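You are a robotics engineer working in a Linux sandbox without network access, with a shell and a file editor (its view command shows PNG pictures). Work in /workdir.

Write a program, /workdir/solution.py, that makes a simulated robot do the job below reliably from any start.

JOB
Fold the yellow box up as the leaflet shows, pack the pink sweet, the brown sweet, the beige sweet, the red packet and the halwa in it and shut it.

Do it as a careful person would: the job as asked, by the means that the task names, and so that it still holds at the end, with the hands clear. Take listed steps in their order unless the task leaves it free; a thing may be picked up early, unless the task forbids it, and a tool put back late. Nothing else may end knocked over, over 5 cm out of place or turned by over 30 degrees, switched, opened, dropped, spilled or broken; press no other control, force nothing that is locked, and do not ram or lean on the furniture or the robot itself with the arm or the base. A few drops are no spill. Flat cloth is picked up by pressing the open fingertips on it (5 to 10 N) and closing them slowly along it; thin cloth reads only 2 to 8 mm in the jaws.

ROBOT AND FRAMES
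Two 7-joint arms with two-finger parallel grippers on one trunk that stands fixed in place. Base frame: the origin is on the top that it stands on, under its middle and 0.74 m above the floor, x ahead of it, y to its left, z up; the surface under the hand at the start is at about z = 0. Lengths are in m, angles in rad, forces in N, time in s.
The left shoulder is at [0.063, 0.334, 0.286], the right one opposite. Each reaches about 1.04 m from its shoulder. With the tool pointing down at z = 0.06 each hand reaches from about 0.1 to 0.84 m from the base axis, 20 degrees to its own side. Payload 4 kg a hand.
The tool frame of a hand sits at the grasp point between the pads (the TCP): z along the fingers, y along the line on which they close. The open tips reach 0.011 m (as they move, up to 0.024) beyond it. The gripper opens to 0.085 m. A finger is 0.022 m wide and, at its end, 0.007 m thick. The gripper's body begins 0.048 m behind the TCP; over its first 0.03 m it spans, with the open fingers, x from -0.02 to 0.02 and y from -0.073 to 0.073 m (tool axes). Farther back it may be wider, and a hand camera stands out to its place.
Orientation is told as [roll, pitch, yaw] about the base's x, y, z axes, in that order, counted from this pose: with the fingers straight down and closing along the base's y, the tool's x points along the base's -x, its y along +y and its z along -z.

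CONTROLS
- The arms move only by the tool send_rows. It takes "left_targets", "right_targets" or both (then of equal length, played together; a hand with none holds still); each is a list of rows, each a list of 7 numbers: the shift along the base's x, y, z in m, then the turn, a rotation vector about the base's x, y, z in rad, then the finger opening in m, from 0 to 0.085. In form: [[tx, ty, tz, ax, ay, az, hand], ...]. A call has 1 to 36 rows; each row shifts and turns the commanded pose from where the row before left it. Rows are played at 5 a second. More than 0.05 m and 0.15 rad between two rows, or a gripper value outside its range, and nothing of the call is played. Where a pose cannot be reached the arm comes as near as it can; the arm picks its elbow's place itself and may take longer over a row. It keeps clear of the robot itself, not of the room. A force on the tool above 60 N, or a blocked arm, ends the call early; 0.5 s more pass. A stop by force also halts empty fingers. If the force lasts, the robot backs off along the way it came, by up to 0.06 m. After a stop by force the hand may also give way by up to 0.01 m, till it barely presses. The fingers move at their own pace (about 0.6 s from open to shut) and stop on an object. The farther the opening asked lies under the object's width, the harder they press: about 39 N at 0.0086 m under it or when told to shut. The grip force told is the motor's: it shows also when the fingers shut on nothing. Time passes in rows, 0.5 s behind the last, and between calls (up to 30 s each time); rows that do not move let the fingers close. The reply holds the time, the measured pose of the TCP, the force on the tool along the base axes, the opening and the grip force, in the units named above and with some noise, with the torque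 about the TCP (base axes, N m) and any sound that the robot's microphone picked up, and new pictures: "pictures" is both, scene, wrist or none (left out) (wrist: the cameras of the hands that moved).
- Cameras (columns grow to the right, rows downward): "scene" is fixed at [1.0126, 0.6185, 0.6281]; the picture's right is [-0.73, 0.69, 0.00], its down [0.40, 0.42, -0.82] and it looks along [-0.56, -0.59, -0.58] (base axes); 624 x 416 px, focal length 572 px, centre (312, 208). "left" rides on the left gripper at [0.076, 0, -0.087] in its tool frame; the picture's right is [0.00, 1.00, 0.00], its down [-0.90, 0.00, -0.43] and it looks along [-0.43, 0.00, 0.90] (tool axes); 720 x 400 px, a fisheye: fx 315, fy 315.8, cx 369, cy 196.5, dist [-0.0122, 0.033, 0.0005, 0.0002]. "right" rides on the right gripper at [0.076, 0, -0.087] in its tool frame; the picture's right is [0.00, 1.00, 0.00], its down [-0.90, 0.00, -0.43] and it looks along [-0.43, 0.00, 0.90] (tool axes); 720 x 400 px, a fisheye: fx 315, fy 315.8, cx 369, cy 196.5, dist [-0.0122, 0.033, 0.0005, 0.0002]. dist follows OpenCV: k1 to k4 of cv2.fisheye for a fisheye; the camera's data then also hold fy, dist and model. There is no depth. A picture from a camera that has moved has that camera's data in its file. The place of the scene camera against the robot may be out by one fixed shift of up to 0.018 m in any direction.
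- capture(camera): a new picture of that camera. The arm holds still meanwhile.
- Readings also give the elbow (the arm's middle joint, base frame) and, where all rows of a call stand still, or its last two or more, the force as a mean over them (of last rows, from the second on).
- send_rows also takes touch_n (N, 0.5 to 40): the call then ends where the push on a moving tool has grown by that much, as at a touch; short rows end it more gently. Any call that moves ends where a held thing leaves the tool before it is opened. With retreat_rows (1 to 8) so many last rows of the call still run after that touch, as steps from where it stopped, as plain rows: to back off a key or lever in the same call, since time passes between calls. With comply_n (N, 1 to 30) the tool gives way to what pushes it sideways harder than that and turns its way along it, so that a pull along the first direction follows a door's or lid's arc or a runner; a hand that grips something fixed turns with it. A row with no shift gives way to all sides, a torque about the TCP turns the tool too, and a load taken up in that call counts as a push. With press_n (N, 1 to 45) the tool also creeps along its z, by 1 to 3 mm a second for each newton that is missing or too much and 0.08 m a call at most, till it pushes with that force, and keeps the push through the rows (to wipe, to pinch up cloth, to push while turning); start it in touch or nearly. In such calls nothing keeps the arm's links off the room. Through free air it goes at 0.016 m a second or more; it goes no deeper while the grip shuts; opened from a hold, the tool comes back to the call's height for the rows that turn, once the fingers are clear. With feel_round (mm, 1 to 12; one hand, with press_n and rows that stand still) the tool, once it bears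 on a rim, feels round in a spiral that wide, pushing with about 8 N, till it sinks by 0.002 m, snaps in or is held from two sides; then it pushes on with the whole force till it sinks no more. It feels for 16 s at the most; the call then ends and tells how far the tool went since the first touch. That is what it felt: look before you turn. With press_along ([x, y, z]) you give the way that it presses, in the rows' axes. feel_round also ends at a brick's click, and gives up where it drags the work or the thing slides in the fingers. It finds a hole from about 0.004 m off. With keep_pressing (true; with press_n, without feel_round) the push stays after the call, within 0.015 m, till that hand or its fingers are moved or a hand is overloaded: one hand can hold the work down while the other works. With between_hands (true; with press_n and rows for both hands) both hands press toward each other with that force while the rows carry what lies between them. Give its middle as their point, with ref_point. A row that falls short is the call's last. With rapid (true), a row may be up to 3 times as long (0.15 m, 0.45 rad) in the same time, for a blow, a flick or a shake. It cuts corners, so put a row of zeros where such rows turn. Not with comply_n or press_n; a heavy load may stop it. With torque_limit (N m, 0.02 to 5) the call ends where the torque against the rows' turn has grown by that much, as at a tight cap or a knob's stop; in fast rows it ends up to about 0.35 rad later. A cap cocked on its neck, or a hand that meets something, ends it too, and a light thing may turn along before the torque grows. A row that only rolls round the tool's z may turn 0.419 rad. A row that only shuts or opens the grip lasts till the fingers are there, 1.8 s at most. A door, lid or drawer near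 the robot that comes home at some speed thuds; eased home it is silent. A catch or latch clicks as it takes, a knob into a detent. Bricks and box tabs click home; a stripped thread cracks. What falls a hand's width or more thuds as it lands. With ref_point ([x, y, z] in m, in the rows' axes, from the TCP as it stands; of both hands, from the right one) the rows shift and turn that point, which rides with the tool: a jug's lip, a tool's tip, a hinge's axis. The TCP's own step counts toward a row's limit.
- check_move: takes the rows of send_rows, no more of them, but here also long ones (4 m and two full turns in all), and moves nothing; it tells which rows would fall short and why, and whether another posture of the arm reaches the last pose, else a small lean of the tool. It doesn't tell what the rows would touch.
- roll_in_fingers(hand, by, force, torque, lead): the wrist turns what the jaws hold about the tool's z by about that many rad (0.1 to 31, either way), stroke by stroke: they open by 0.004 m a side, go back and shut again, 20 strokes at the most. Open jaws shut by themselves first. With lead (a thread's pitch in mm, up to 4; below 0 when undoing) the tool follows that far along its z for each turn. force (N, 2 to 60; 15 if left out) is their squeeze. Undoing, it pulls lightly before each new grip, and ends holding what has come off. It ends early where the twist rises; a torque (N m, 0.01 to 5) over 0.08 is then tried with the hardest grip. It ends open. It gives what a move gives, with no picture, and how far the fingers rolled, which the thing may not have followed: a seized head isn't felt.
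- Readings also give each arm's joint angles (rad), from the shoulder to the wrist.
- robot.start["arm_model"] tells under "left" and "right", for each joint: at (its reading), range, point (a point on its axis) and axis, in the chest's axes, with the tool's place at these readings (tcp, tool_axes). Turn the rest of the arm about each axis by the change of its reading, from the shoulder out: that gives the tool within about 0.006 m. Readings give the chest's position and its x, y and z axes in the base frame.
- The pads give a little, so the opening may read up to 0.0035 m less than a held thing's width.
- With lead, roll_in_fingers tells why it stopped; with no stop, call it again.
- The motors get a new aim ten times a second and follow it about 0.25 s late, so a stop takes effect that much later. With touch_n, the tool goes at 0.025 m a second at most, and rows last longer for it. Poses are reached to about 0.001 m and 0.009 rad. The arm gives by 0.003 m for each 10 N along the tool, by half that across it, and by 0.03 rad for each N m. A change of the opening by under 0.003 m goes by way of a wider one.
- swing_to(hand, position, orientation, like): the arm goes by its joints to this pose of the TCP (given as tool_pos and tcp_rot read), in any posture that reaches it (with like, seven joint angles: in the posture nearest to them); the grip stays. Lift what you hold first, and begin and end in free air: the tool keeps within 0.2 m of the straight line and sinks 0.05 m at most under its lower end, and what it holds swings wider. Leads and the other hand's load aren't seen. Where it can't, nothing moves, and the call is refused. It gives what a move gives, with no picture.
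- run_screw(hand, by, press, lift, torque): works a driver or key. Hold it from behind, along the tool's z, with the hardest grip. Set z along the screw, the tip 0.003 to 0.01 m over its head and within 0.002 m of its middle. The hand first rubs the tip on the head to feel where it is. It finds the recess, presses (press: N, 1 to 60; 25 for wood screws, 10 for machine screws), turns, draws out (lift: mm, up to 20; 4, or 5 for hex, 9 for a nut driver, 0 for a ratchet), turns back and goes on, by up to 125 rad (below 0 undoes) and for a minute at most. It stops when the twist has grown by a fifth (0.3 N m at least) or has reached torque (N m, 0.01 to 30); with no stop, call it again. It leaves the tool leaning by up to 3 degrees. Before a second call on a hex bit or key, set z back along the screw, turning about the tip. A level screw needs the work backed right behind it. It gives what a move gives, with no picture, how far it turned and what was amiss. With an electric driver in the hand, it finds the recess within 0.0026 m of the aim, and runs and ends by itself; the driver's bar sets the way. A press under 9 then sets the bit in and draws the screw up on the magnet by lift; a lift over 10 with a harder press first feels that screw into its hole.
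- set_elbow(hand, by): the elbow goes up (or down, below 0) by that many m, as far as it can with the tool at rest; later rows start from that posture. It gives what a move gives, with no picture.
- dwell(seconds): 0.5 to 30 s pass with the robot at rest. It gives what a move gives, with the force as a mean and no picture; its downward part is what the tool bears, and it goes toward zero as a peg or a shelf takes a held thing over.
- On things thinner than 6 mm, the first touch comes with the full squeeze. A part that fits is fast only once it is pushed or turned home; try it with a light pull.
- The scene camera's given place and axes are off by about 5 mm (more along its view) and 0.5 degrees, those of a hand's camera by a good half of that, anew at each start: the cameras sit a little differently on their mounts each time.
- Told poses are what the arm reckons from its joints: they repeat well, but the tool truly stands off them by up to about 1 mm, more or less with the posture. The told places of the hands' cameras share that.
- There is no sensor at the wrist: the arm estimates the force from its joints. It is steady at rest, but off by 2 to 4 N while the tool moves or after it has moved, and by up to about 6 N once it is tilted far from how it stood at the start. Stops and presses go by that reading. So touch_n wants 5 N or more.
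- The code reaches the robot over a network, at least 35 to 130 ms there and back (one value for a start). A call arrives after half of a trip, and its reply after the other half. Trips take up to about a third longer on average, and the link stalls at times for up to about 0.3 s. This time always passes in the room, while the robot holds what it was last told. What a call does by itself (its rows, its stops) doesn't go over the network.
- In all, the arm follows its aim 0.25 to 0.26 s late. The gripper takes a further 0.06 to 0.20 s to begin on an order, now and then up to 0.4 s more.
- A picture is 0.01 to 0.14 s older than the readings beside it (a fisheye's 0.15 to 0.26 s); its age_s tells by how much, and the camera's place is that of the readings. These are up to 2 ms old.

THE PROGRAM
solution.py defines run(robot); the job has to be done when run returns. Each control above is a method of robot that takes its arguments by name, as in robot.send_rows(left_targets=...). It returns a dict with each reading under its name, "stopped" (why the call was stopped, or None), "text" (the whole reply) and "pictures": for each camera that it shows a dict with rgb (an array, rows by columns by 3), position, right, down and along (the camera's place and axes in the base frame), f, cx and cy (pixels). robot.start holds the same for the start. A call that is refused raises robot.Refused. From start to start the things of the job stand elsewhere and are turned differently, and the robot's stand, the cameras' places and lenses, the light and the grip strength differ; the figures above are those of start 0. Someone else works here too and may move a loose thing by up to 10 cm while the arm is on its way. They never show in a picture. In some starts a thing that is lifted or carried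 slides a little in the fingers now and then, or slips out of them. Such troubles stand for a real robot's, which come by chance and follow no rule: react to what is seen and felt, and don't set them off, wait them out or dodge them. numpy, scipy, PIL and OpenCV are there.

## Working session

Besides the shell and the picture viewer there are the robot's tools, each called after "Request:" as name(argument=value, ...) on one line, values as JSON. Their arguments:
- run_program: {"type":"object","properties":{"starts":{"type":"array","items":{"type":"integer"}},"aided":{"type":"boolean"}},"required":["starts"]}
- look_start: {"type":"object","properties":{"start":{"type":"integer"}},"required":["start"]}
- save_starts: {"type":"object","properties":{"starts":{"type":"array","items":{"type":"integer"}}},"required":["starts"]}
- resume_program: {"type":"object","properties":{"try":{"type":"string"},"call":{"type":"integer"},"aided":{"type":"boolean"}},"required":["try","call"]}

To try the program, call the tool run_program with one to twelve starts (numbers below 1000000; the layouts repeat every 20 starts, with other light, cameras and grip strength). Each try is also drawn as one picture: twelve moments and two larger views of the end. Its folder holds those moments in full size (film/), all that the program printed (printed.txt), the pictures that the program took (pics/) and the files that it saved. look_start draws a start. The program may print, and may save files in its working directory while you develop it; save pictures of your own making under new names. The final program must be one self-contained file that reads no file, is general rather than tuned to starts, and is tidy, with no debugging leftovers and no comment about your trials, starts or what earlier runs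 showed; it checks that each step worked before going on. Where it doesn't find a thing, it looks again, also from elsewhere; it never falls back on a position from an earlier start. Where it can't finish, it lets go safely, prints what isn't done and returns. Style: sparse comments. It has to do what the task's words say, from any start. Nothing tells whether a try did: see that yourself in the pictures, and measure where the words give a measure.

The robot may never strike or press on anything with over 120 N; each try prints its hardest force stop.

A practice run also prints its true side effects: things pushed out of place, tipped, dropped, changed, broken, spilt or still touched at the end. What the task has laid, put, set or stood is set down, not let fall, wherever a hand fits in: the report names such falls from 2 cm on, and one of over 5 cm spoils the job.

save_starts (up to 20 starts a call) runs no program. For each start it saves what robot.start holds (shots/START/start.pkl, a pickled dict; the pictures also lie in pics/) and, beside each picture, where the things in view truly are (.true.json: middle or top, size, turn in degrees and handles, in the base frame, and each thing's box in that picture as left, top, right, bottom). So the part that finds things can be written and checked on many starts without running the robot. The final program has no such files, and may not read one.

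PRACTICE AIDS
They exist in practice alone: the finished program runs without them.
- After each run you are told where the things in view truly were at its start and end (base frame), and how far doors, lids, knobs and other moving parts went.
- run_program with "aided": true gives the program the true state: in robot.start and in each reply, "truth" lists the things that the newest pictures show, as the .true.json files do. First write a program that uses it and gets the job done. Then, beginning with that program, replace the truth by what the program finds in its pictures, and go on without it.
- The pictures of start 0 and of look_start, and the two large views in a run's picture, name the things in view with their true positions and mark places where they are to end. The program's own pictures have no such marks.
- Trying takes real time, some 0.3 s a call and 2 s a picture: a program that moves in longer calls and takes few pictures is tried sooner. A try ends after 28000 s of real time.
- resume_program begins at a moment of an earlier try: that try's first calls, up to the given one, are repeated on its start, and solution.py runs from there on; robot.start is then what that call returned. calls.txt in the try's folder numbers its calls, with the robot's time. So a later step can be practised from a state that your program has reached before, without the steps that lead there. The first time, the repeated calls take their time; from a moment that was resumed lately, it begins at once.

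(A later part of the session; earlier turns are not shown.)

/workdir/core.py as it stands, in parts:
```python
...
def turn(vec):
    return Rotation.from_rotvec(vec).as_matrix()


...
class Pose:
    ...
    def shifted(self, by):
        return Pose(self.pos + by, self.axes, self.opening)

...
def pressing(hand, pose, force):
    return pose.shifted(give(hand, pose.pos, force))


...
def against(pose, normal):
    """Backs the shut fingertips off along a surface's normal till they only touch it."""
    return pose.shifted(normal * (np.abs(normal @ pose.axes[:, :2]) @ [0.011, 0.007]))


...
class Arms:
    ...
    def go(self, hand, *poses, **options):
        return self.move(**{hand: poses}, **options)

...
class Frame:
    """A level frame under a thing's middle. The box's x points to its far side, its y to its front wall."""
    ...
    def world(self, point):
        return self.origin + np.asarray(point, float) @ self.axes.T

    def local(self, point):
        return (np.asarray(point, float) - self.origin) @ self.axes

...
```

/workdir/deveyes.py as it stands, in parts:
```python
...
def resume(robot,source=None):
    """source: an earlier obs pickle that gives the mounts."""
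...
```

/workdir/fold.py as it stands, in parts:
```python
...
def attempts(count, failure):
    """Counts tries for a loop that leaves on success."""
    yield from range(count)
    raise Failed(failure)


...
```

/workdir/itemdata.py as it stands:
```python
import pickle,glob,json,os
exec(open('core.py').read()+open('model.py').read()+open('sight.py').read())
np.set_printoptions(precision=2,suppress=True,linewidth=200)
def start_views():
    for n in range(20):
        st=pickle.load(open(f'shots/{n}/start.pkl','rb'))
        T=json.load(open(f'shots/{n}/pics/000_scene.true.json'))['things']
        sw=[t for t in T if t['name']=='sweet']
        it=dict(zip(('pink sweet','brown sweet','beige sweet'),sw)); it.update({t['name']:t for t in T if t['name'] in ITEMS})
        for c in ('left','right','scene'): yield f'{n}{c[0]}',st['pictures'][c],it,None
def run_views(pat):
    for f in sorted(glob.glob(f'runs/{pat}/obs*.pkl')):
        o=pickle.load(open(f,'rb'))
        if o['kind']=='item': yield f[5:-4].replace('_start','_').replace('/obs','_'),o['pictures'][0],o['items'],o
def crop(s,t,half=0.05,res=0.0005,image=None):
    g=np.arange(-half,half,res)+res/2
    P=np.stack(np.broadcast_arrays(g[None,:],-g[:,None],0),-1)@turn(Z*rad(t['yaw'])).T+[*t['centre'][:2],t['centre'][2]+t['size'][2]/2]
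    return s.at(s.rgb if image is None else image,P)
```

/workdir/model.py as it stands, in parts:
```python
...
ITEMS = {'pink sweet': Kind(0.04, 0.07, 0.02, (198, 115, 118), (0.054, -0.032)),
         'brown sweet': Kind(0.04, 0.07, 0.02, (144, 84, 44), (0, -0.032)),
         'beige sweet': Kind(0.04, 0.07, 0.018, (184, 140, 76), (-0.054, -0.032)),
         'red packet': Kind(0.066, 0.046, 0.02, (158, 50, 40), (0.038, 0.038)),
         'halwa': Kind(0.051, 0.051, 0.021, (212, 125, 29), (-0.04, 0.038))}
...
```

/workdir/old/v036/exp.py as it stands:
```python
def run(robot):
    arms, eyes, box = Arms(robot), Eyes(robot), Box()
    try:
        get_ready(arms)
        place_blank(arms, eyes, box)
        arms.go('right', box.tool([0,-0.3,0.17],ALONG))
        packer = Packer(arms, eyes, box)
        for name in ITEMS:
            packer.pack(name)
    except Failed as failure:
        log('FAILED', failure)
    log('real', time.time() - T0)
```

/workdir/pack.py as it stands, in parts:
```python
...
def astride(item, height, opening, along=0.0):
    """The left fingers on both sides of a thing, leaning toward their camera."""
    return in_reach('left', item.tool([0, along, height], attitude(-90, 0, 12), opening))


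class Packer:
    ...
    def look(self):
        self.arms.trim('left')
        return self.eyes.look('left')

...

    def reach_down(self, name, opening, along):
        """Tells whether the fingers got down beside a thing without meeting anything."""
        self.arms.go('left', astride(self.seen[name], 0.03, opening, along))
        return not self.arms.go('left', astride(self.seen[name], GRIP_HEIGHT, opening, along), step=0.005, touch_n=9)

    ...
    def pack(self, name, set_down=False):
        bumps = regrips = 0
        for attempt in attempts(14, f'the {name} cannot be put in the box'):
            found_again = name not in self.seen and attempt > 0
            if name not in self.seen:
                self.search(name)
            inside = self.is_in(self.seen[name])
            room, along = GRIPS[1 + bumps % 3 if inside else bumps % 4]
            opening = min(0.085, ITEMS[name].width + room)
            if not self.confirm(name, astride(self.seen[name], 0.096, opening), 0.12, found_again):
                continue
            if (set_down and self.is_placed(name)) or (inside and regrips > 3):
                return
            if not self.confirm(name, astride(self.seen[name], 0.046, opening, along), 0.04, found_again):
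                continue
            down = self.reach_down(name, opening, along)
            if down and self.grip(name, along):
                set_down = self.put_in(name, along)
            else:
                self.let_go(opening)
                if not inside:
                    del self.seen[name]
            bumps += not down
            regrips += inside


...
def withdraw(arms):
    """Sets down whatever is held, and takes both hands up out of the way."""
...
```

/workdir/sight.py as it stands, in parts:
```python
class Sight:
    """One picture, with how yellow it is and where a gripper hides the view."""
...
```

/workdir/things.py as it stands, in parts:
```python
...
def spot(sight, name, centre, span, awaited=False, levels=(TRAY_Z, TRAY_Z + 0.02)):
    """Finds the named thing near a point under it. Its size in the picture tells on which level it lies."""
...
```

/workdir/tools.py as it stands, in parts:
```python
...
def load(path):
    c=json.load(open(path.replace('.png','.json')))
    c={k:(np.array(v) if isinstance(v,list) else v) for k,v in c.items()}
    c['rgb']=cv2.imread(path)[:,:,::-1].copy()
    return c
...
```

View /workdir/v/end.png

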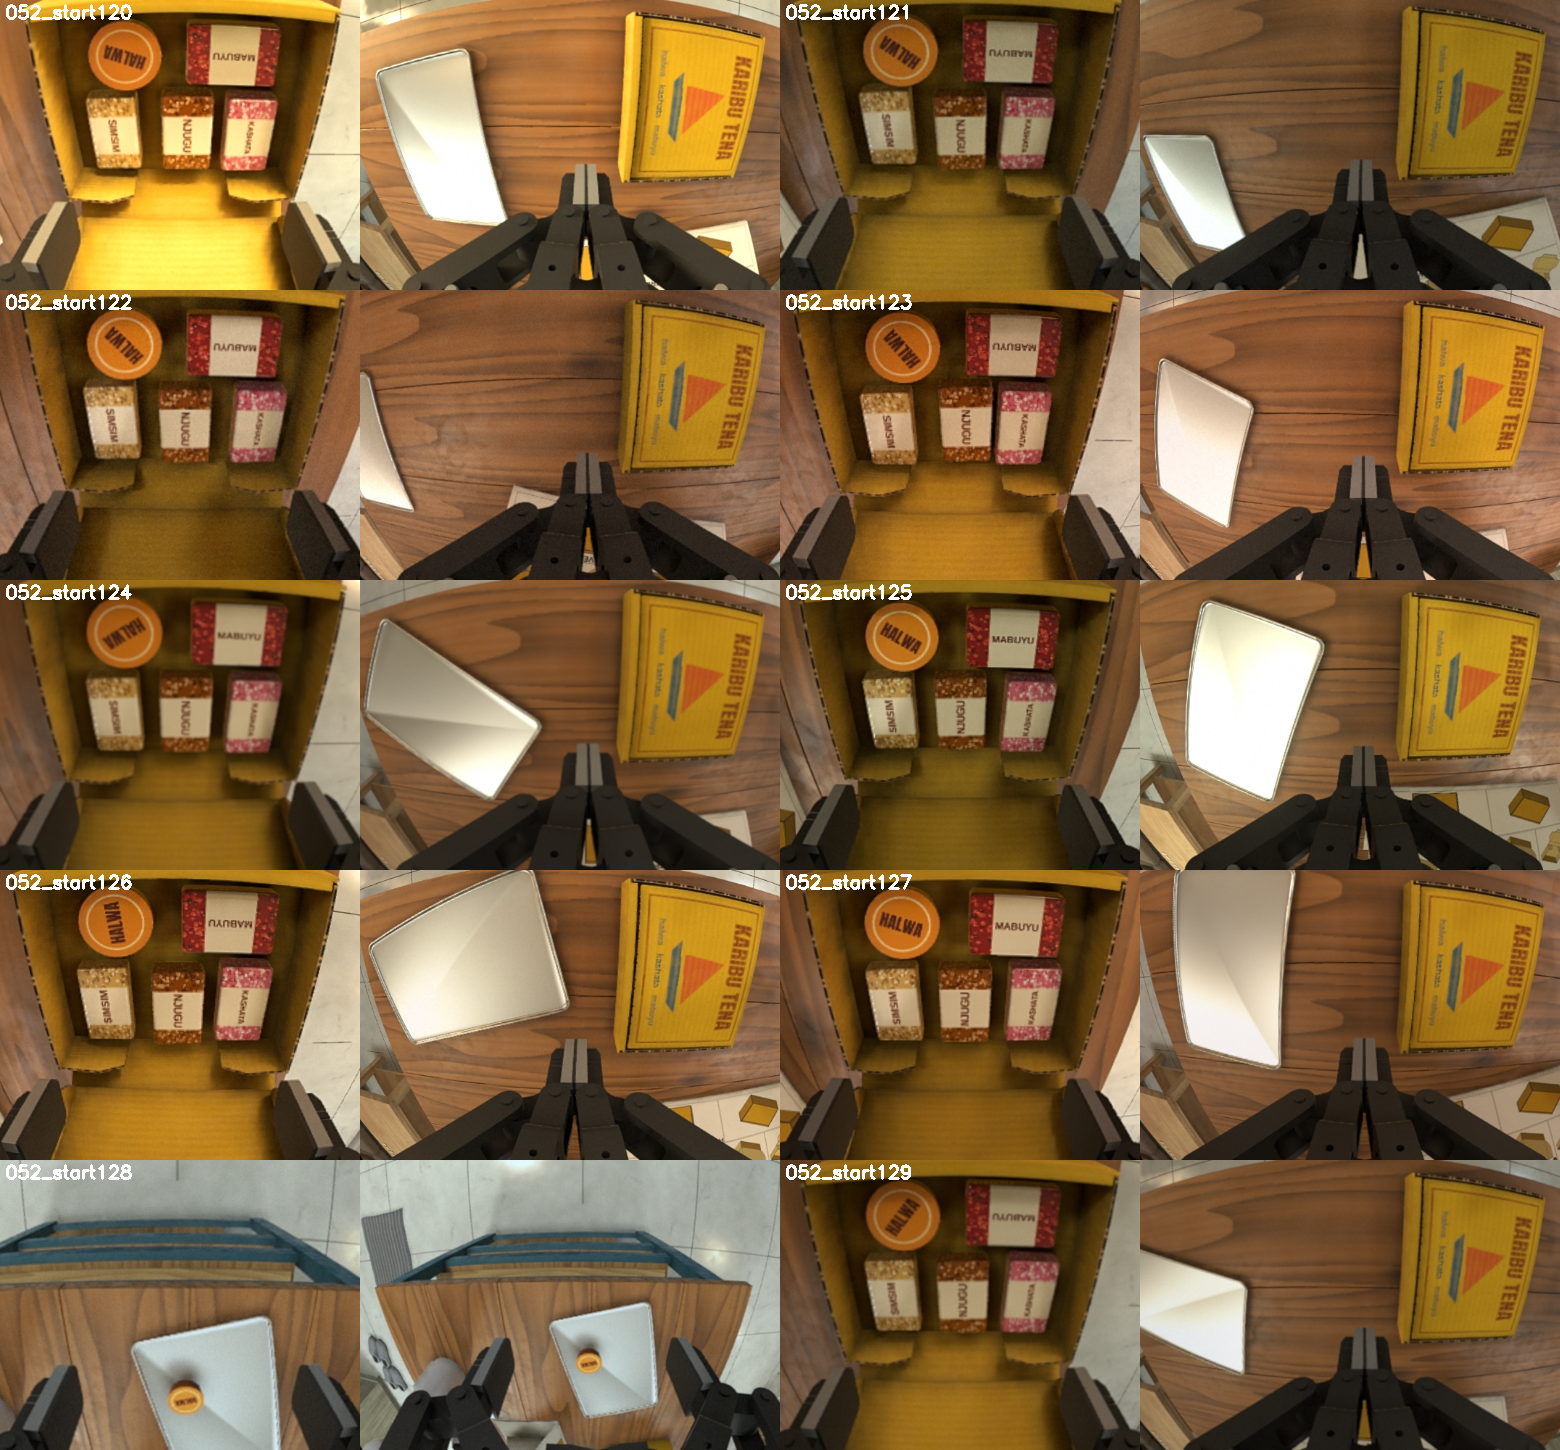

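View /workdir/v/pk.png

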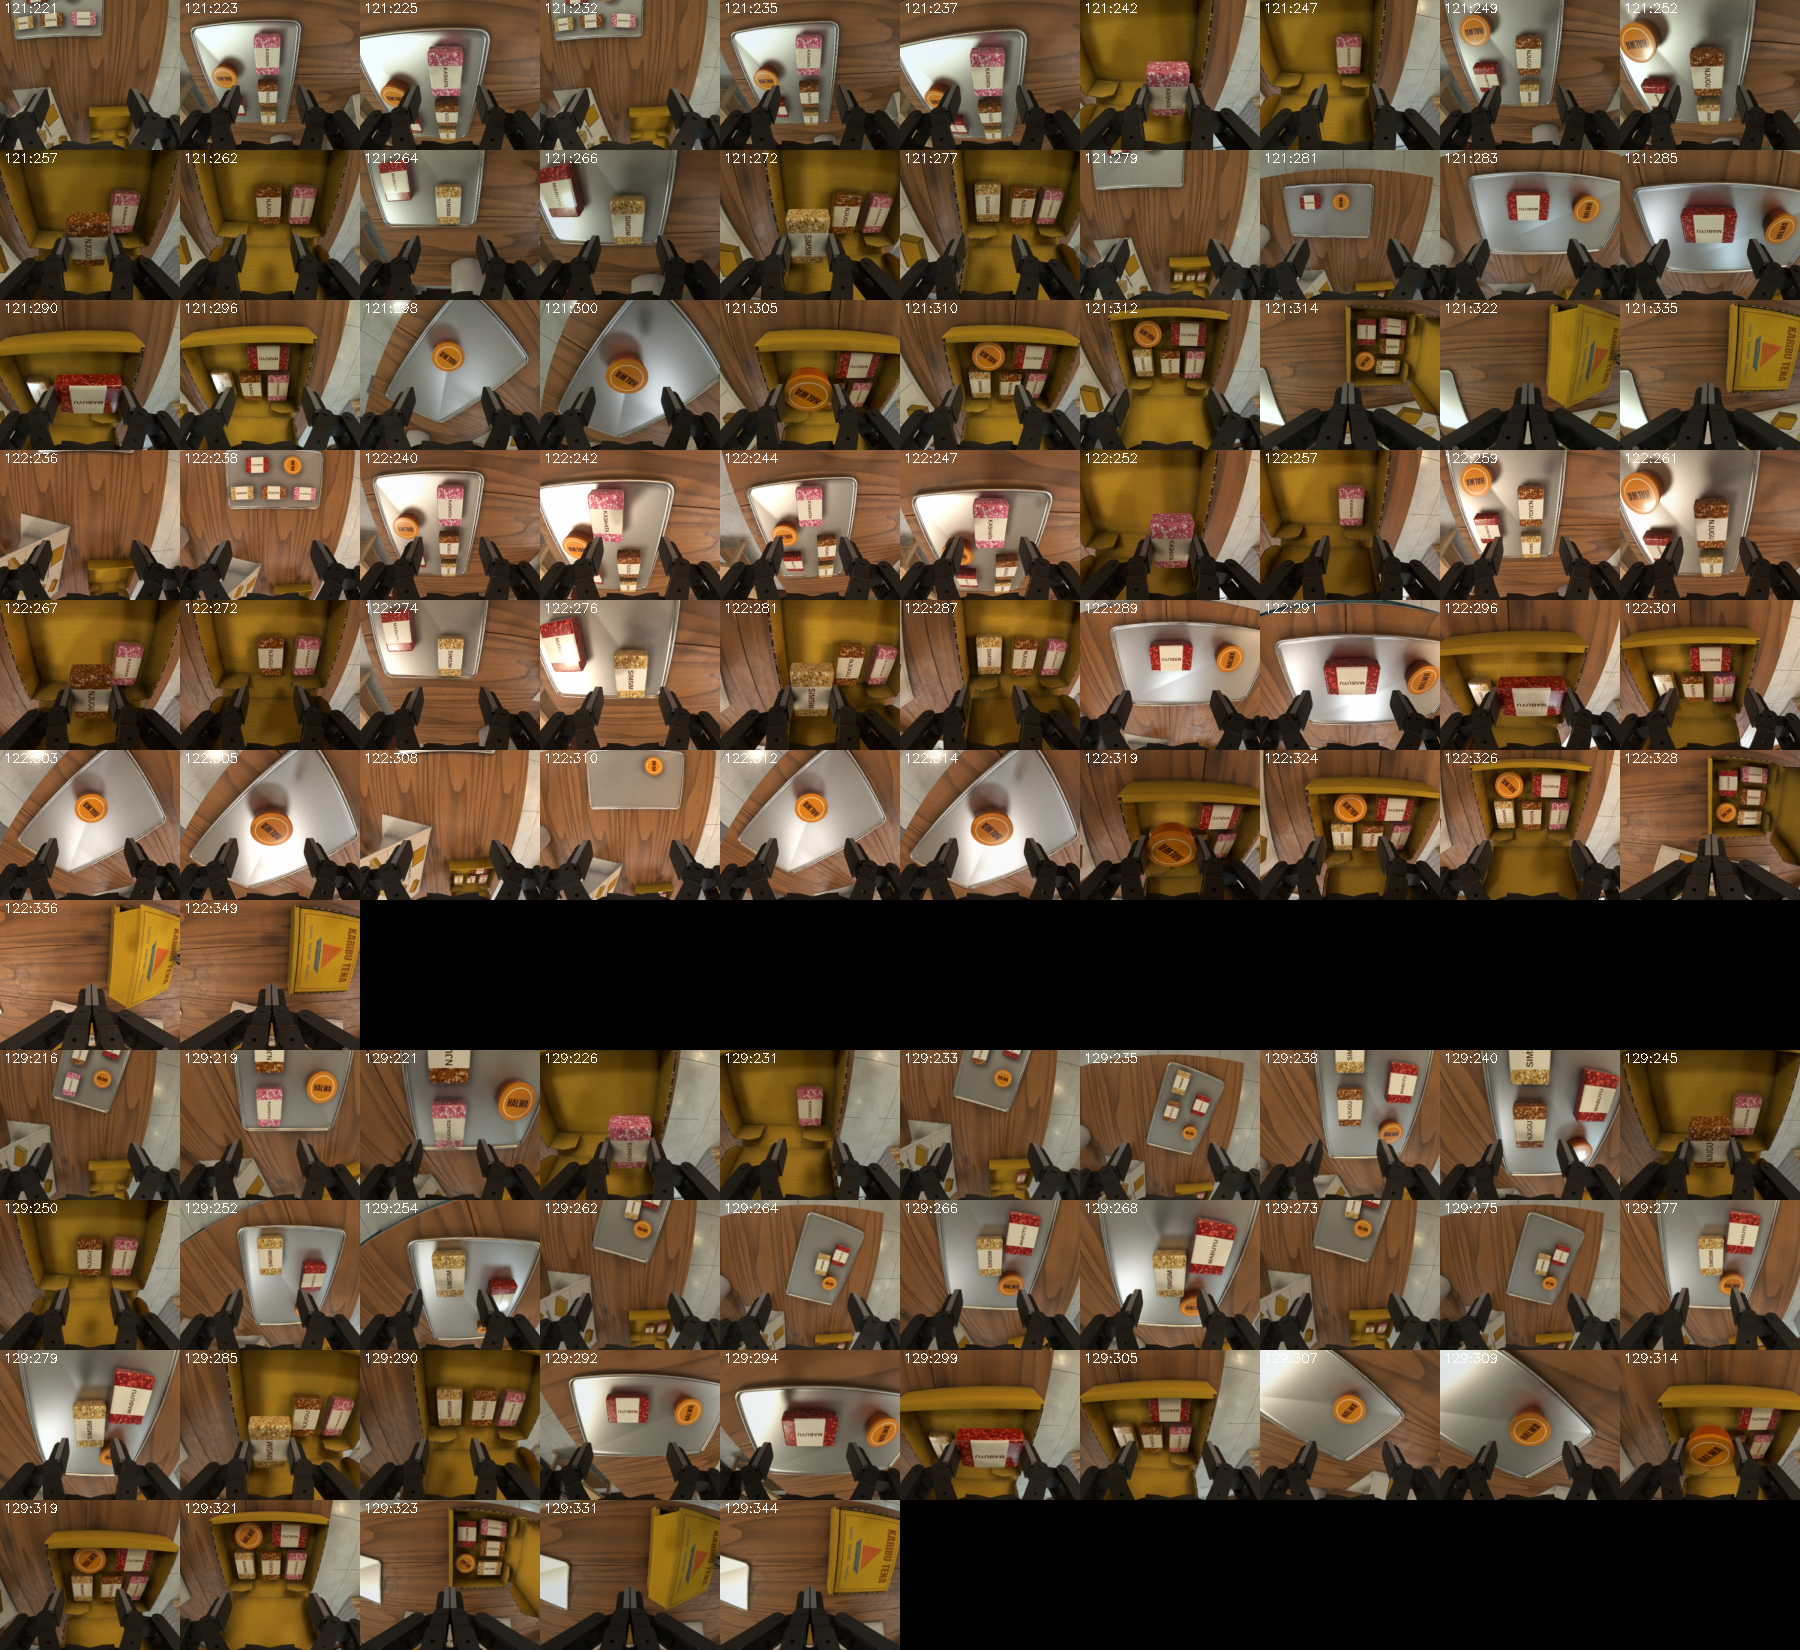

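```bash
cd /workdir && cat > t_gap.py <<'EOF'
exec(open('itemdata.py').read()+open('things.py').read())
from tools import load
cv2.setNumThreads(1)
def spotted(*a): pass
def rim(name,f):
    k=ITEMS[name]; t=np.linspace(0,2*np.pi,240)
    if name=='halwa': P=np.c_[np.cos(t),np.sin(t)]*k.width/2
    else:
        P=np.c_[np.cos(t),np.sin(t)]; P=P/np.abs(P).max(1)[:,None]*[k.width/2,k.length/2]
    return f.world(np.c_[P,0*t]) if False else P@turn(Z*f.yaw)[:2,:2].T+f.origin[:2]
for d in sorted(sum([glob.glob('runs/'+p) for p in ('046*','047*','051*','052*')],[])):
    best=None
    for f in sorted(glob.glob(d+'/pics/*_left.json')):
        j=json.load(open(f))
        if not (abs(j['right'][0])>0.95 and 0.35<j['position'][2]<0.38 and j['position'][1]>0.3): continue
        p=load(f[:-5]+'.png'); c=np.r_[p['position'][0],p['position'][1]-0.04,0.004]; s=Sight(p,np.zeros(6))
        F={n:spot(s,n,c,0.22) for n in ITEMS}; F={n:v for n,v in F.items() if v and v.origin[1]>0.1}
        for a in F:
            for b in F:
                if a<b:
                    g=np.linalg.norm(rim(a,F[a])[:,None]-rim(b,F[b]),axis=2).min()
                    if best is None or g<best[0]: best=(round(g*1000,1)/1000,a,b,f[-13:-10])
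    if best and best[0]<0.022: print(d,best,flush=True)
EOF
time python3 t_gap.py; cat core.py
```

```text
runs/047_start111 (np.float64(0.0217), 'brown sweet', 'halwa', '248')
runs/051_start130 (np.float64(0.0112), 'brown sweet', 'halwa', '240')
runs/051_start135 (np.float64(0.0192), 'brown sweet', 'halwa', '235')
runs/052_start125 (np.float64(0.0094), 'brown sweet', 'pink sweet', '224')
runs/052_start129 (np.float64(0.0015), 'beige sweet', 'red packet', '264')
import re
from collections import namedtuple
from contextlib import suppress

import cv2
import numpy as np
from scipy.optimize import least_squares
from scipy.spatial.transform import Rotation

rad, deg = np.radians, np.degrees
X, Y, Z = np.eye(3)
DOWN = np.diag([-1.0, 1.0, -1.0])
HANDS = ('left', 'right')
TIP = 0.0238
YAW_MID = rad(-145)
SHOULDER = {'left': np.array([0.063, 0.334, 0.286]), 'right': np.array([0.063, -0.334, 0.286])}
WRIST_TO_TIP, FOLDED, EASY_REACH, FULL_REACH = 0.333, 0.25, 0.69, 0.725
COMPLIANCE = np.array([[0.69, 0, 0.25], [0, 0.95, 0], [0.25, 0, 0.67]]) / 1000


class Failed(Exception):
    pass


class Snagged(Exception):
    """A hand ran into something; the stroke is given up so that the robot can look before it goes on."""


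def turn(vec):
    return Rotation.from_rotvec(vec).as_matrix()


def rotvec(matrix):
    return Rotation.from_matrix(matrix).as_rotvec()


def wrap(angle, mid=0.0):
    return (angle - mid + np.pi) % (2 * np.pi) - np.pi + mid


def unit(v):
    return np.asarray(v, float) / np.linalg.norm(v, axis=-1, keepdims=True)


def attitude(yaw, lean_x=0.0, lean_y=0.0):
    """Tool axes for a yaw and a lean of the wrist toward +x and +y, in degrees."""
    return turn(rad([-lean_y, lean_x, 0])) @ turn(Z * rad(yaw)) @ DOWN


def split(axes):
    """Tilt (a rotation vector) and yaw of the tool, the yaw within the wrist's range."""
    side = np.cross(-Z, axes[:, 2])
    tilt = side / max(np.linalg.norm(side), 1e-9) * np.arccos(np.clip(-axes[2, 2], -1, 1))
    flat = turn(-tilt) @ axes
    return tilt, wrap(np.arctan2(-flat[0, 1], flat[1, 1]), YAW_MID)


def tip_length(opening):
    return np.interp(opening, [0, 0.02, 0.04, 0.06, 0.085], [TIP, 0.0234, 0.0216, 0.0182, 0.011])


class Pose:
    def __init__(self, pos, axes, opening):
        self.pos, self.axes, self.opening = np.array(pos, float), axes, float(opening)

    def shifted(self, by):
        return Pose(self.pos + by, self.axes, self.opening)

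    def opened(self, opening):
        return Pose(self.pos, self.axes, opening)

    def above(self, height):
        return self.shifted(Z * max(0, height - self.tip()[2]))

    def tip(self, x=0.0, y=0.0):
        return self.pos + self.axes @ [x, y, tip_length(self.opening)]


def give(hand, pos, force):
    """How far beyond a contact the arm must aim to press on it with this force."""
    out = unit((pos - SHOULDER[hand]) * [1, 1, 0])
    basis = np.array([out, np.cross(Z, out), Z])
    beyond = basis.T @ COMPLIANCE @ basis @ force
    return beyond * min(1, 0.029 / (np.linalg.norm(beyond) + 1e-9))


def pressing(hand, pose, force):
    return pose.shifted(give(hand, pose.pos, force))


def in_reach(hand, pose, reach=EASY_REACH):
    """Leans the tool about its tip where the arm would be too stretched or too folded."""
    tip, axes = pose.tip(), pose.axes
    for _ in range(3):
        home = SHOULDER[hand] - (tip - WRIST_TO_TIP * axes[:, 2])
        excess = np.linalg.norm(home) - np.clip(np.linalg.norm(home), FOLDED, reach)
        axes = turn(unit(np.cross(-axes[:, 2], home)) * excess / WRIST_TO_TIP) @ axes
    return Pose(tip - axes[:, 2] * tip_length(pose.opening), axes, pose.opening)


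def against(pose, normal):
    """Backs the shut fingertips off along a surface's normal till they only touch it."""
    return pose.shifted(normal * (np.abs(normal @ pose.axes[:, :2]) @ [0.011, 0.007]))


def between(a, b, step=0.04, swing=0.13):
    (tilt_a, yaw_a), (tilt_b, yaw_b) = split(a.axes), split(b.axes)
    angle = np.hypot(np.linalg.norm(tilt_b - tilt_a), yaw_b - yaw_a)
    n = int(max(1, np.ceil(np.linalg.norm(b.pos - a.pos) / step), np.ceil(angle / swing)))
    while True:
        poses = [Pose(a.pos + t * (b.pos - a.pos),
                      turn(tilt_a + t * (tilt_b - tilt_a)) @ turn(Z * (yaw_a + t * (yaw_b - yaw_a))) @ DOWN,
                      a.opening + t * (b.opening - a.opening)) for t in np.arange(1, n + 1) / n]
        if all(np.linalg.norm(rotvec(q.axes @ p.axes.T)) < 0.148 for p, q in zip([a] + poses, poses)):
            return poses
        n += 1


class Arms:
    def __init__(self, robot):
        self.robot, self.reply, self.aim, self.clicks = robot, robot.start, {}, 0
        for hand in HANDS:
            self.aim[hand] = self.pose(hand)

    def pose(self, hand):
        axes = Rotation.from_euler('xyz', self.reply[hand + '_tcp_rot']).as_matrix() @ DOWN
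        return Pose(self.reply[hand + '_tool_pos'], axes, np.clip(self.width(hand), 0, 0.085))

    def width(self, hand):
        return self.reply[hand + '_grip_width']

    def force(self, hand):
        return np.array(self.reply[hand + '_force'])

    def resync(self, hand):
        self.aim[hand] = self.pose(hand).opened(self.aim[hand].opening)

    def trim(self, hand):
        """In free air, takes out any offset that a pose out of reach has left between the aim and the tool."""
        if np.linalg.norm(self.lag(hand)) > 0.0025 or np.linalg.norm(rotvec(self.pose(hand).axes @ self.aim[hand].axes.T)) > 0.03:
            self.resync(hand)

    def path(self, hand, poses, step=0.04):
        rows, last = [], self.aim[hand]
        for pose in poses:
            rows += between(last, in_reach(hand, pose, FULL_REACH), step)
            last = rows[-1]
        return rows

    def move(self, step=0.04, left=None, right=None, again=4, **options):
        """Takes each hand through its poses; gives the reason if the motion was stopped."""
        paths = {h: self.path(h, p, step) for h, p in zip(HANDS, (left, right)) if p}
        count = max(map(len, paths.values()))
        for first in range(0, count, 36):
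            targets = {}
            for hand, poses in paths.items():
                rows = targets[hand + '_targets'] = []
                for i in range(first, min(count, first + 36)):
                    a, b = self.aim[hand], poses[min(i, len(poses) - 1)]
                    rows.append([*map(float, b.pos - a.pos), *map(float, rotvec(b.axes @ a.axes.T)), b.opening])
                    self.aim[hand] = b
            self.reply = self.robot.send_rows(**targets, **options)
            trace(self, paths, options)
            text = self.reply['text']
            self.clicks += text.count('click')
            stop = self.reply['stopped'] or ('out of reach' if 'out of reach' in text else None)
            if not stop:
                continue
            slack = {h: [self.aim[h]] for h in HANDS
                     if h not in paths and np.linalg.norm(self.force(h)) < 700 * np.linalg.norm(self.lag(h))}
            for hand in (*paths, *slack):
                self.resync(hand)
            if re.search('passed its limit|was blocked', text):
                raise Snagged(stop)
            # Card that slides between the fingers sets off the alarm for a lost load, which slackens both arms.
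            alarm = re.search(r'row (\d+).*left the tool', text)
            if alarm and slack and again >= 0:
                self.move(0.012, again=-1, **slack)
            if alarm and again > 0:
                rest = {h: poses[min(first + int(alarm[1]), len(poses) - 1):] for h, poses in paths.items()}
                return self.move(step, again=again - 1, **rest, **options)
            return stop

    def go(self, hand, *poses, **options):
        return self.move(**{hand: poses}, **options)

    def rise(self, hand, height):
        """The way up till the fingertips are at this height, first easing off whatever they press on."""
        here, lag = self.aim[hand], self.lag(hand)
        eased = between(here, here.shifted(lag), 0.012) if np.linalg.norm(lag) > 0.004 else [here]
        return eased + [in_reach(hand, eased[-1].above(height))]

    def over(self, hand, pose, height):
        return self.rise(hand, height) + [in_reach(hand, pose.above(height)), pose.shifted(Z * 0.012), pose]

    def lag(self, hand):
        return self.pose(hand).pos - self.aim[hand].pos

    def swing(self, hand, pose, like):
        angles = Rotation.from_matrix(pose.axes @ DOWN).as_euler('xyz')
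        self.reply = self.robot.swing_to(hand=hand, position=list(map(float, pose.pos)),
                                         orientation=list(map(float, angles)), like=like)
        self.resync(hand)


class Frame:
    """A level frame under a thing's middle. The box's x points to its far side, its y to its front wall."""

    def __init__(self, x, y, yaw, z=0.0):
        self.put(x, y, yaw, z)

    def put(self, x, y, yaw, z=0.0):
        self.origin, self.yaw = np.array([x, y, z]), yaw
        self.axes = turn(Z * yaw)

    def world(self, point):
        return self.origin + np.asarray(point, float) @ self.axes.T

    def local(self, point):
        return (np.asarray(point, float) - self.origin) @ self.axes

    def tool(self, point, axes, opening=0.0, x=0.0, y=0.0):
        """The pose that brings the fingertips, or a corner (x, y) of them, to a point of the box."""
        axes = self.axes @ axes
        return Pose(self.world(point) - axes @ [x, y, tip_length(opening)], axes, opening)
real	2m15.518s
user	2m14.321s
sys	0m1.284s
```

```bash
cd /workdir && cat build.sh exp.py dev.py | head -120; grep -n capture runs/051_start130/calls.txt | sed -n '24,40p'; ls runs/051_start130/pics | grep png | sed -n '26,42p' | tr '\n' ' '; python3 -c "
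import json
print([t for t in json.load(open('shots/0/pics/000_scene.true.json'))['things'] if 'tray' in t['name']])"
```

```text
cat core.py model.py sight.py things.py dev.py deveyes.py fold.py lid.py pack.py $EXP > solution.py && python3 mock.py ${1:-3}


def run(robot):
    if type(robot).__name__=='Mock': return
    arms, eyes, box = resume(robot)
    for radius,err in ((0.007,0),(0.007,4),(0.007,-4),(0.007,7),(0.003,0),(0.003,-4),(0.012,4)):
        peek('x'); b=CUR['box']; box.put(b.origin[0],b.origin[1]+err/1000,b.yaw); log('=== radius',radius,'err',err)
        CUR['said']={k:v for k,v in true_angles().items() if k not in('back wall','lid','flap')}
        push_back_home(arms,box,radius)
        arms.go('left',box.tool([-0.01,0.13,0.17],ALONG))
        CUR['said']={k:v for k,v in true_angles().items() if k not in('back wall','lid','flap')}
        peek('free','left')
        arms.go('right', *back_off(box), step=0.012)
    withdraw(arms)
import time, sys, re, pickle
LOG=open('log.txt','w'); T0=time.time()
np.set_printoptions(precision=4,suppress=True,linewidth=200)
def log(*a):
    print(*a,file=LOG); LOG.flush()
CUR={'n':0}; TRUTH={}; TRUE_ITEMS={}
def trace(arms,paths,options):
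    r=arms.reply; s=''
    for h in (HANDS if r['stopped'] else paths):
        m=arms.pose(h); a=arms.aim[h]; B=CUR.get('box') or Frame(0,0,0)
        s+=' %s%s e%.0f F%s w%.1f'%(h[0],(B.local(m.tip())*1000).round().astype(int),np.linalg.norm(m.pos-a.pos)*1000,(arms.force(h)@B.axes).round().astype(int),arms.width(h)*1000)
    extra=[l for l in r['text'].split('\n') if not re.match(r'(left_|right_|chest|clock|left joints allow|right joints allow)',l)]
    log('  %.1f %s%s'%(r['clock'],[f.name for f in __import__('traceback').extract_stack() if f.name not in('go','move','insist','trace')][-1],s),' | '.join(e[:110] for e in extra))
def tname(p):
    return 'yellow box '+{'flap':'lid flap'}.get(p,p).replace('far','left').replace('near','right').replace(' wing',' lid wing')
def absorb(things):
    sweets=[t for t in things if t['name']=='sweet']
    for t in things:
        if t['name']!='sweet': TRUTH[t['name']]=t
        if t['name'] in ITEMS: TRUE_ITEMS[t['name']]=t
    for t in sweets:
        if t['size'][2]<0.019: TRUE_ITEMS['beige sweet']=t
    two=[t for t in sweets if t['size'][2]>=0.019]
    if len(two)==2: TRUE_ITEMS['pink sweet'],TRUE_ITEMS['brown sweet']=two
    elif two and 'pink sweet' in TRUE_ITEMS:
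        TRUE_ITEMS[min(('pink sweet','brown sweet'),key=lambda n:np.linalg.norm(np.subtract(TRUE_ITEMS[n]['centre'],two[0]['centre'])))]=two[0]
    if 'yellow box' in TRUTH:
        b=TRUTH['yellow box']; CUR['box']=Frame(b['centre'][0],b['centre'][1],wrap(rad(b['yaw']+180)))
def true_angles():
    return {p:TRUTH[tname(p)].get('now',0.) if tname(p) in TRUTH and p!='floor' else 0. for p in PANELS}
def short(p): return ''.join(w[0] for w in p.split()) if ' ' in p else p
def state(tag):
    if 'yellow box' not in TRUTH: return log('#',tag)
    b=TRUTH['yellow box']; A=true_angles(); old=CUR.get('said',{})
    log('#',tag,'(%.0f %.0f %.0f t%d)'%(b['centre'][0]*1000,b['centre'][1]*1000,deg(CUR['box'].yaw),b['tilt']),' '.join('%s=%.0f'%(''.join(w[0] for w in p.split()) if ' ' in p else p,a) for p,a in A.items() if abs(a-old.get(p,0))>=1.5))
    CUR['said']={p:(a if abs(a-old.get(p,0))>=1.5 else old.get(p,0)) for p,a in A.items()}
def is_mock(): return type(CUR['robot']).__name__=='Mock'
def peek(tag,camera='scene'):
    if is_mock() or 'truth' not in CUR['robot'].start: return
    o=CUR['robot'].capture(camera=camera); absorb(o.get('truth',[])); state(tag)
    if 'heard' in o.get('text',''): log('HEARD IN CAPTURE',o['text'][-100:])
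def record(kind,pictures,**more):
    if is_mock(): return
    CUR['n']+=1; b=CUR.get('box')
    pickle.dump(dict(kind=kind,pictures=pictures,pose=b and (*b.origin[:2],b.yaw),angles=true_angles(),items=dict(TRUE_ITEMS),**more),open('obs%03d.pkl'%CUR['n'],'wb'))
def joints(arms):
    log('   q',arms.reply['left_joint angles'],arms.reply['right_joint angles'])
def layout(robot):
    b=[t for t in robot.start['truth'] if t['name']=='yellow box'][0]
    return int(np.argmin(np.linalg.norm(np.array(LAYOUTS)-b['centre'][:2],axis=1)))
LAYOUTS=[[0.544, -0.019], [0.553, -0.084], [0.575, 0.099], [0.54, -0.046], [0.536, -0.065], [0.546, -0.129], [0.54, -0.089], [0.607, -0.142], [0.551, 0.004], [0.543, -0.017], [0.576, -0.124], [0.6, 0.009], [0.612, 0.002], [0.564, 0.013], [0.546, 0.046], [0.582, -0.095], [0.567, -0.145], [0.597, -0.001], [0.568, -0.037], [0.608, -0.094]]
def spotted(sight,name,centre,span,fit,rival,x,y,yaw,level,text):
    t=TRUE_ITEMS.get(name); e=''
    if t and 'truth' in CUR['robot'].start:
        c=t['centre']; d=turn(Z*-rad(t['yaw']))@[x-c[0],y-c[1],0]*1000
        e='err %.1f %.1f %.0f true (%.0f %.0f %.0f y%d t%d)'%(d[0],d[1],deg(wrap(2*(yaw-rad(t['yaw']+(0 if name=='red packet' else 90))))/2),*(np.array(c)*1000),t['yaw'],t['tilt'])
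    log('# spot',name,'span',span,'%.2f/%.2f'%(fit,rival),'at %.0f %.0f %.0f%s'%(x*1000,y*1000,level*1000,'' if text else ' NOTEXT'),e)
    if CUR.get('saved') is not sight: record('item',[sight.picture],name=name,mount=sight.mount.copy(),centre=centre,span=span); CUR['saved']=sight
169:169 458.5 s capture
171:171 463.5 s capture
173:173 469.5 s capture
175:175 470.9 s capture
180:180 480.2 s capture
185:185 486.9 s capture
187:187 492.0 s capture
189:189 493.2 s capture
191:191 494.4 s capture
193:193 496.0 s capture
195:195 497.2 s capture
200:200 506.2 s capture
202:202 511.1 s capture
204:204 512.3 s capture
209:209 520.9 s capture
211:211 525.8 s capture
213:213 527.0 s capture
200_left.png 207_left.png 209_left.png 212_left.png 214_left.png 219_left.png 224_left.png 226_left.png 228_left.png 231_left.png 233_left.png 235_left.png 240_left.png 242_left.png 244_left.png 250_left.png 252_left.png [{'name': 'sweet tray', 'centre': [0.488, 0.319, 0.005], 'size': [0.19, 0.3, 0.009], 'yaw': 93.0, 'tilt': 0, 'foot_top_z': [0.0, 0.009], 'box': [317, 250, 536, 416]}]
```

```bash
cd /workdir && cp pack.py old/pack_v051.py && python3 - <<'EOF'
s=open('pack.py').read()
s=s.replace('''    def reach_down(self, name, opening, along):
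''','''    def crowded_side(self, name):
        """The side (-1 or 1) on which a neighbour leaves no room for a finger, if it is one side only; else 0."""
        lane = np.stack(np.meshgrid(ITEMS[name].width / 2 + np.r_[0.005, 0.02], [-0.012, 0, 0.012], 0), -1).reshape(-1, 3)
        return sum(side for side in (-1, 1) if any(
            np.all(2 * np.abs(item.local(self.seen[name].world(side * lane))[:, :2]) < ITEMS[other][:2], axis=1).any()
            for other, item in self.seen.items() if other != name))

    def draw_clear(self, name, side):
        """Slides a thing away from its neighbour under the shut fingertips."""
        item = self.seen[name]
        top, shift = against(astride(item, ITEMS[name].height, 0), Z), item.axes @ X * -side * 0.022
        firm = pressing('left', top, -5 * Z)
        self.arms.go('left', top.shifted(Z * 0.025), top.shifted(Z * 0.025), top.shifted(Z * 0.01))
        self.arms.go('left', firm, firm, firm.shifted(shift), firm.shifted(shift), top.shifted(shift + Z * 0.01), step=0.005)
        self.seen[name] = Frame(*(item.origin + shift)[:2], item.yaw, item.origin[2])

    def reach_down(self, name, opening, along):
''')
s=s.replace("bumps = regrips = 0","bumps = regrips = draws = 0")
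s=s.replace('''            down = self.reach_down(name, opening, along)
''','''            side = not inside and draws < 2 and self.crowded_side(name)
            if side:
                self.draw_clear(name, side)
                draws += 1
                continue
            down = self.reach_down(name, opening, along)
''')
s=s.replace("attempts(14, f'the {name}","attempts(16, f'the {name}")
open('pack.py','w').write(s)
EOF
cat > exp.py <<'EOF'


def run(robot):
    if type(robot).__name__=='Mock': return
    arms, eyes, box = resume(robot)
    packer = Packer(arms, eyes, box)
    eyes.look('scene'); eyes.look('left')
    for name in ITEMS:
        if name in TRUE_ITEMS and TRUE_ITEMS[name]['centre'][1] > 0.1 and name != 'pink sweet' and (name != 'brown sweet' or box.origin[0] > 0 and not SKIP):
            packer.pack(name)
    withdraw(arms)
SKIP = False
EOF
EXP=exp.py sh build.sh 1 | tail -3; grep capture runs/052_start129/calls.txt | sed -n '25,42p' | tr '\n' ' '; ls runs/052_start129/pics | grep png | sed -n '28,45p' | tr '\n' ' '; cat lg.sh
```

```text
ok: t=0 calls=0 pics=0
167 457.6 s capture 174 473.2 s capture 176 478.3 s capture 178 482.0 s capture 180 483.5 s capture 185 492.4 s capture 190 500.4 s capture 192 504.2 s capture 194 507.2 s capture 196 511.0 s capture 198 512.3 s capture 203 521.2 s capture 208 528.5 s capture 210 533.5 s capture 212 534.7 s capture 219 545.6 s capture 221 548.1 s capture 223 550.5 s capture 207_left.png 214_left.png 216_left.png 219_left.png 221_left.png 226_left.png 231_left.png 233_left.png 235_left.png 238_left.png 240_left.png 245_left.png 250_left.png 252_left.png 254_left.png 262_left.png 264_left.png 266_left.png # compact log view: lg.sh run [from-pattern] [width]
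sed -n "/${2:-.}/,\$p" runs/$1/log.txt | sed -E 's/ +/ /g; s/\[ /[/g; s/ w0\.0//g; s/; the commanded pose.*//; s/stopped in row/STOP/' | cut -c1-${3:-170}
```

Request:
resume_program(try="051_start130", call=191, aided=true)

```text
start 130: the program ran to its end; ended at 593 s after 71 calls; force stops 0; side effects: none; picture: runs/056_start130/film.png
truly, at the start (base frame, m): yellow box middle [0.576, -0.124, 0.002], turned -167.0 degrees; sweet middle [0.374, 0.31, 0.014], turned -25.0 degrees; yellow box inside top [0.577, -0.125, 0.003], turned -167.0 degrees; sweet middle [0.459, 0.269, 0.014], turned -25.0 degrees; sweet middle [0.545, 0.229, 0.013], turned -25.0 degrees; red packet middle [0.467, 0.175, 0.014], turned -25.0 degrees; halwa middle [0.377, 0.218, 0.015], turned -115.0 degrees; sweet box leaflet middle [0.276, -0.16, 0.133], turned 94.0 degrees; yellow box right front ear middle [0.435, -0.046, 0.002], turned to -0.0 degrees (shut 90.0, open 0.0); yellow box right side middle [0.459, -0.151, 0.002], turned to 0.0 degrees (shut 90.0, open 0.0); yellow box front wall middle [0.553, -0.021, 0.002], turned to -0.0 degrees (shut 90.0, open 0.0); yellow box wall top middle [0.547, 0.006, 0.002], turned to -0.0 degrees (shut 90.0, open 0.0); yellow box inner wall middle [0.541, 0.032, 0.002], turned to 0.0 degrees (shut 90.0, open 0.0); yellow box right back ear middle [0.482, -0.253, 0.002], turned to 0.0 degrees (shut 90.0, open 0.0); yellow box back wall middle [0.6, -0.227, 0.002], turned to -0.0 degrees (shut 90.0, open 0.0); sweet tray middle [0.439, 0.232, 0.005], turned -115.0 degrees
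truly, at the end (base frame, m): yellow box middle [0.573, -0.048, 0.002], turned -179.0 degrees; sweet middle [0.629, -0.083, 0.013], turned 91.0 degrees; yellow box inside top [0.573, -0.05, 0.003], turned -179.0 degrees; sweet middle [0.584, -0.082, 0.013], turned 91.0 degrees; sweet middle [0.521, -0.085, 0.012], turned 91.0 degrees; red packet middle [0.616, -0.014, 0.013], turned 1.0 degrees; halwa middle [0.538, -0.014, 0.014], turned -23.0 degrees; yellow box lid flap middle [0.574, -0.138, 0.201], turned to 57.2 degrees (shut 90.0, open 0.0); yellow box lid middle [0.574, -0.158, 0.114], turned to 43.1 degrees (shut 90.0, open 0.0); yellow box right lid wing middle [0.485, -0.141, 0.117], turned to 98.7 degrees (shut 90.0, open 0.0); yellow box left lid wing middle [0.664, -0.139, 0.117], turned to 97.9 degrees (shut 90.0, open 0.0); yellow box wall top middle [0.573, 0.03, 0.05], turned to 86.8 degrees (shut 90.0, open 0.0); yellow box inner wall middle [0.573, 0.027, 0.026], turned to 92.3 degrees (shut 90.0, open 0.0); yellow box front wall middle [0.572, 0.034, 0.026], turned to 89.4 degrees (shut 90.0, open 0.0); yellow box right side middle [0.476, -0.049, 0.026], turned to 89.0 degrees (shut 90.0, open 0.0); yellow box back wall middle [0.574, -0.146, 0.02], turned to 49.2 degrees (shut 90.0, open 0.0)
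truly, parts that move: yellow box right front ear turns from 90 (shut) to 0 (open) degrees: -0 at the start, -69.1 to 143.1 on the way, 89.6 at the end; yellow box right side turns from 90 (shut) to 0 (open) degrees: 0 at the start, 0 to 157.9 on the way, 89 at the end; yellow box front wall turns from 90 (shut) to 0 (open) degrees: -0 at the start, -0.3 to 90.8 on the way, 89.4 at the end; yellow box wall top turns from 90 (shut) to 0 (open) degrees: -0 at the start, -0 to 91.1 on the way, 86.8 at the end; yellow box inner wall turns from 90 (shut) to 0 (open) degrees: 0 at the start, -0.4 to 145 on the way, 92.3 at the end; yellow box right back ear turns from 90 (shut) to 0 (open) degrees: 0 at the start, -69.1 to 145.6 on the way, 86.1 at the end; yellow box back wall turns from 90 (shut) to 0 (open) degrees: -0 at the start, -0.1 to 90.5 on the way, 49.2 at the end; yellow box right lid wing turns from 90 (shut) to 0 (open) degrees: 0 at the start, 0 to 167.9 on the way, 98.7 at the end
```

```bash
cd /workdir && sh lg.sh 056_start130 . 190 | head -42
```

```text
# resumed (578 -49 1 t0) wt=87 iw=92 bw=50 lid=43 flap=57 fs=89 fbe=86 fw=98 ns=89 nbe=86 nw=99
 499.2 travel l[-92 351 267] e1 F[-1 0 0] w83.6 
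# spot pink sweet span 0.25 0.68/0.95 at 394 277 4 err 365.1 230.7 60 true (631 -84 13 y91 t0)
# spot brown sweet span 0.25 0.95/0.75 at 394 278 4 err -0.6 5.4 -1 true (392 273 14 y-28 t0)
# spot beige sweet span 0.25 0.93/0.72 at 546 232 4 err -0.4 3.1 -0 true (545 229 13 y-25 t0)
# spot red packet span 0.25 0.96/0.75 at 468 180 4 err -1.2 5.0 0 true (467 175 14 y-25 t0)
# spot halwa span 0.25 0.84/-0.05 at 378 222 4 err -4.0 -0.8 0 true (377 218 15 y-115 t0)
 506.5 travel l[-180 331 100] e2 F[1 0 0] w62.7 
# spot brown sweet span 0.12 0.93/0.78 at 395 271 4 err 3.6 -0.4 -1 true (392 273 14 y-28 t0)
 507.8 travel l[-179 324 49] e2 F[0 0 1] w62.3 
# spot brown sweet span 0.04 0.89/0.78 at 395 270 4 err 4.1 -1.2 -3 true (392 273 14 y-28 t0)
 509.2 draw_clear l[-179 322 36] e2 F[0 -1 0] 
 512.4 draw_clear l[-167 341 36] e1 F[1 1 -1] 
 513.4 travel l[-167 341 101] e1 F[1 0 0] w61.9 
# spot brown sweet span 0.12 0.91/0.78 at 404 290 4 err 1.7 -0.4 -1 true (403 291 14 y-28 t0)
 514.7 travel l[-170 343 49] e2 F[1 0 0] w61.9 
# spot brown sweet span 0.04 0.90/0.78 at 406 289 4 err 3.9 -0.3 -1 true (403 291 14 y-28 t0)
 515.7 reach_down l[-167 342 33] e2 F[1 0 1] w61.9 
 517.2 reach_down l[-167 341 12] e1 F[1 0 0] w61.9 
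 518.4 grip l[-167 341 12] e1 F[0 0 1] w39.9 
 grip brown sweet 0.0399 4.2
 522.9 put_in l[-1 -33 71] e2 F[0 1 0] w39.9 
 follow None 0.89
# LOOK6 (578 -49 1) err (2.0 1.1 -0.7) 
# spot brown sweet span 0.025 0.89/0.68 at 580 -85 64 err -2.0 -2.5 -0 true (577 -83 76 y91 t0)
 shift -2.0
 524.0 put_in l[-1 -32 72] e1 F[1 1 0] w39.9 
 527.1 put_in l[-1 -32 10] e1 F[1 1 0] w39.9 
 528.7 let_go l[-1 -31 100] e2 F[1 0 0] w45.6 
 530.0 travel l[0 -32 100] e1 F[0 1 0] w46.7 
# spot brown sweet span 0.12 0.94/0.71 at 579 -80 4 err 2.6 -1.6 -0 true (577 -83 13 y91 t0)
 535.0 travel l[-28 281 101] e1 F[-1 -1 0] w66.9 
# spot beige sweet span 0.12 0.91/0.67 at 548 227 4 err 3.6 -0.5 -0 true (545 229 13 y-25 t0)
 536.2 travel l[-26 276 50] e1 F[0 0 0] w61.9 
# spot beige sweet span 0.04 0.92/0.68 at 549 227 4 err 4.5 -0.1 -0 true (545 229 13 y-25 t0)
 537.3 reach_down l[-25 276 33] e1 F[0 0 1] w61.6 
 538.9 reach_down l[-25 276 12] e1 F[1 -1 0] w61.6 
 540.6 grip l[-25 276 13] e1 F[-1 -1 3] w39.9 
 grip beige sweet 0.0399 5.9
 544.8 put_in l[-55 -32 72] e1 F[1 2 0] w39.9 
 follow None 0.72
 follow 0.12 0.72
```

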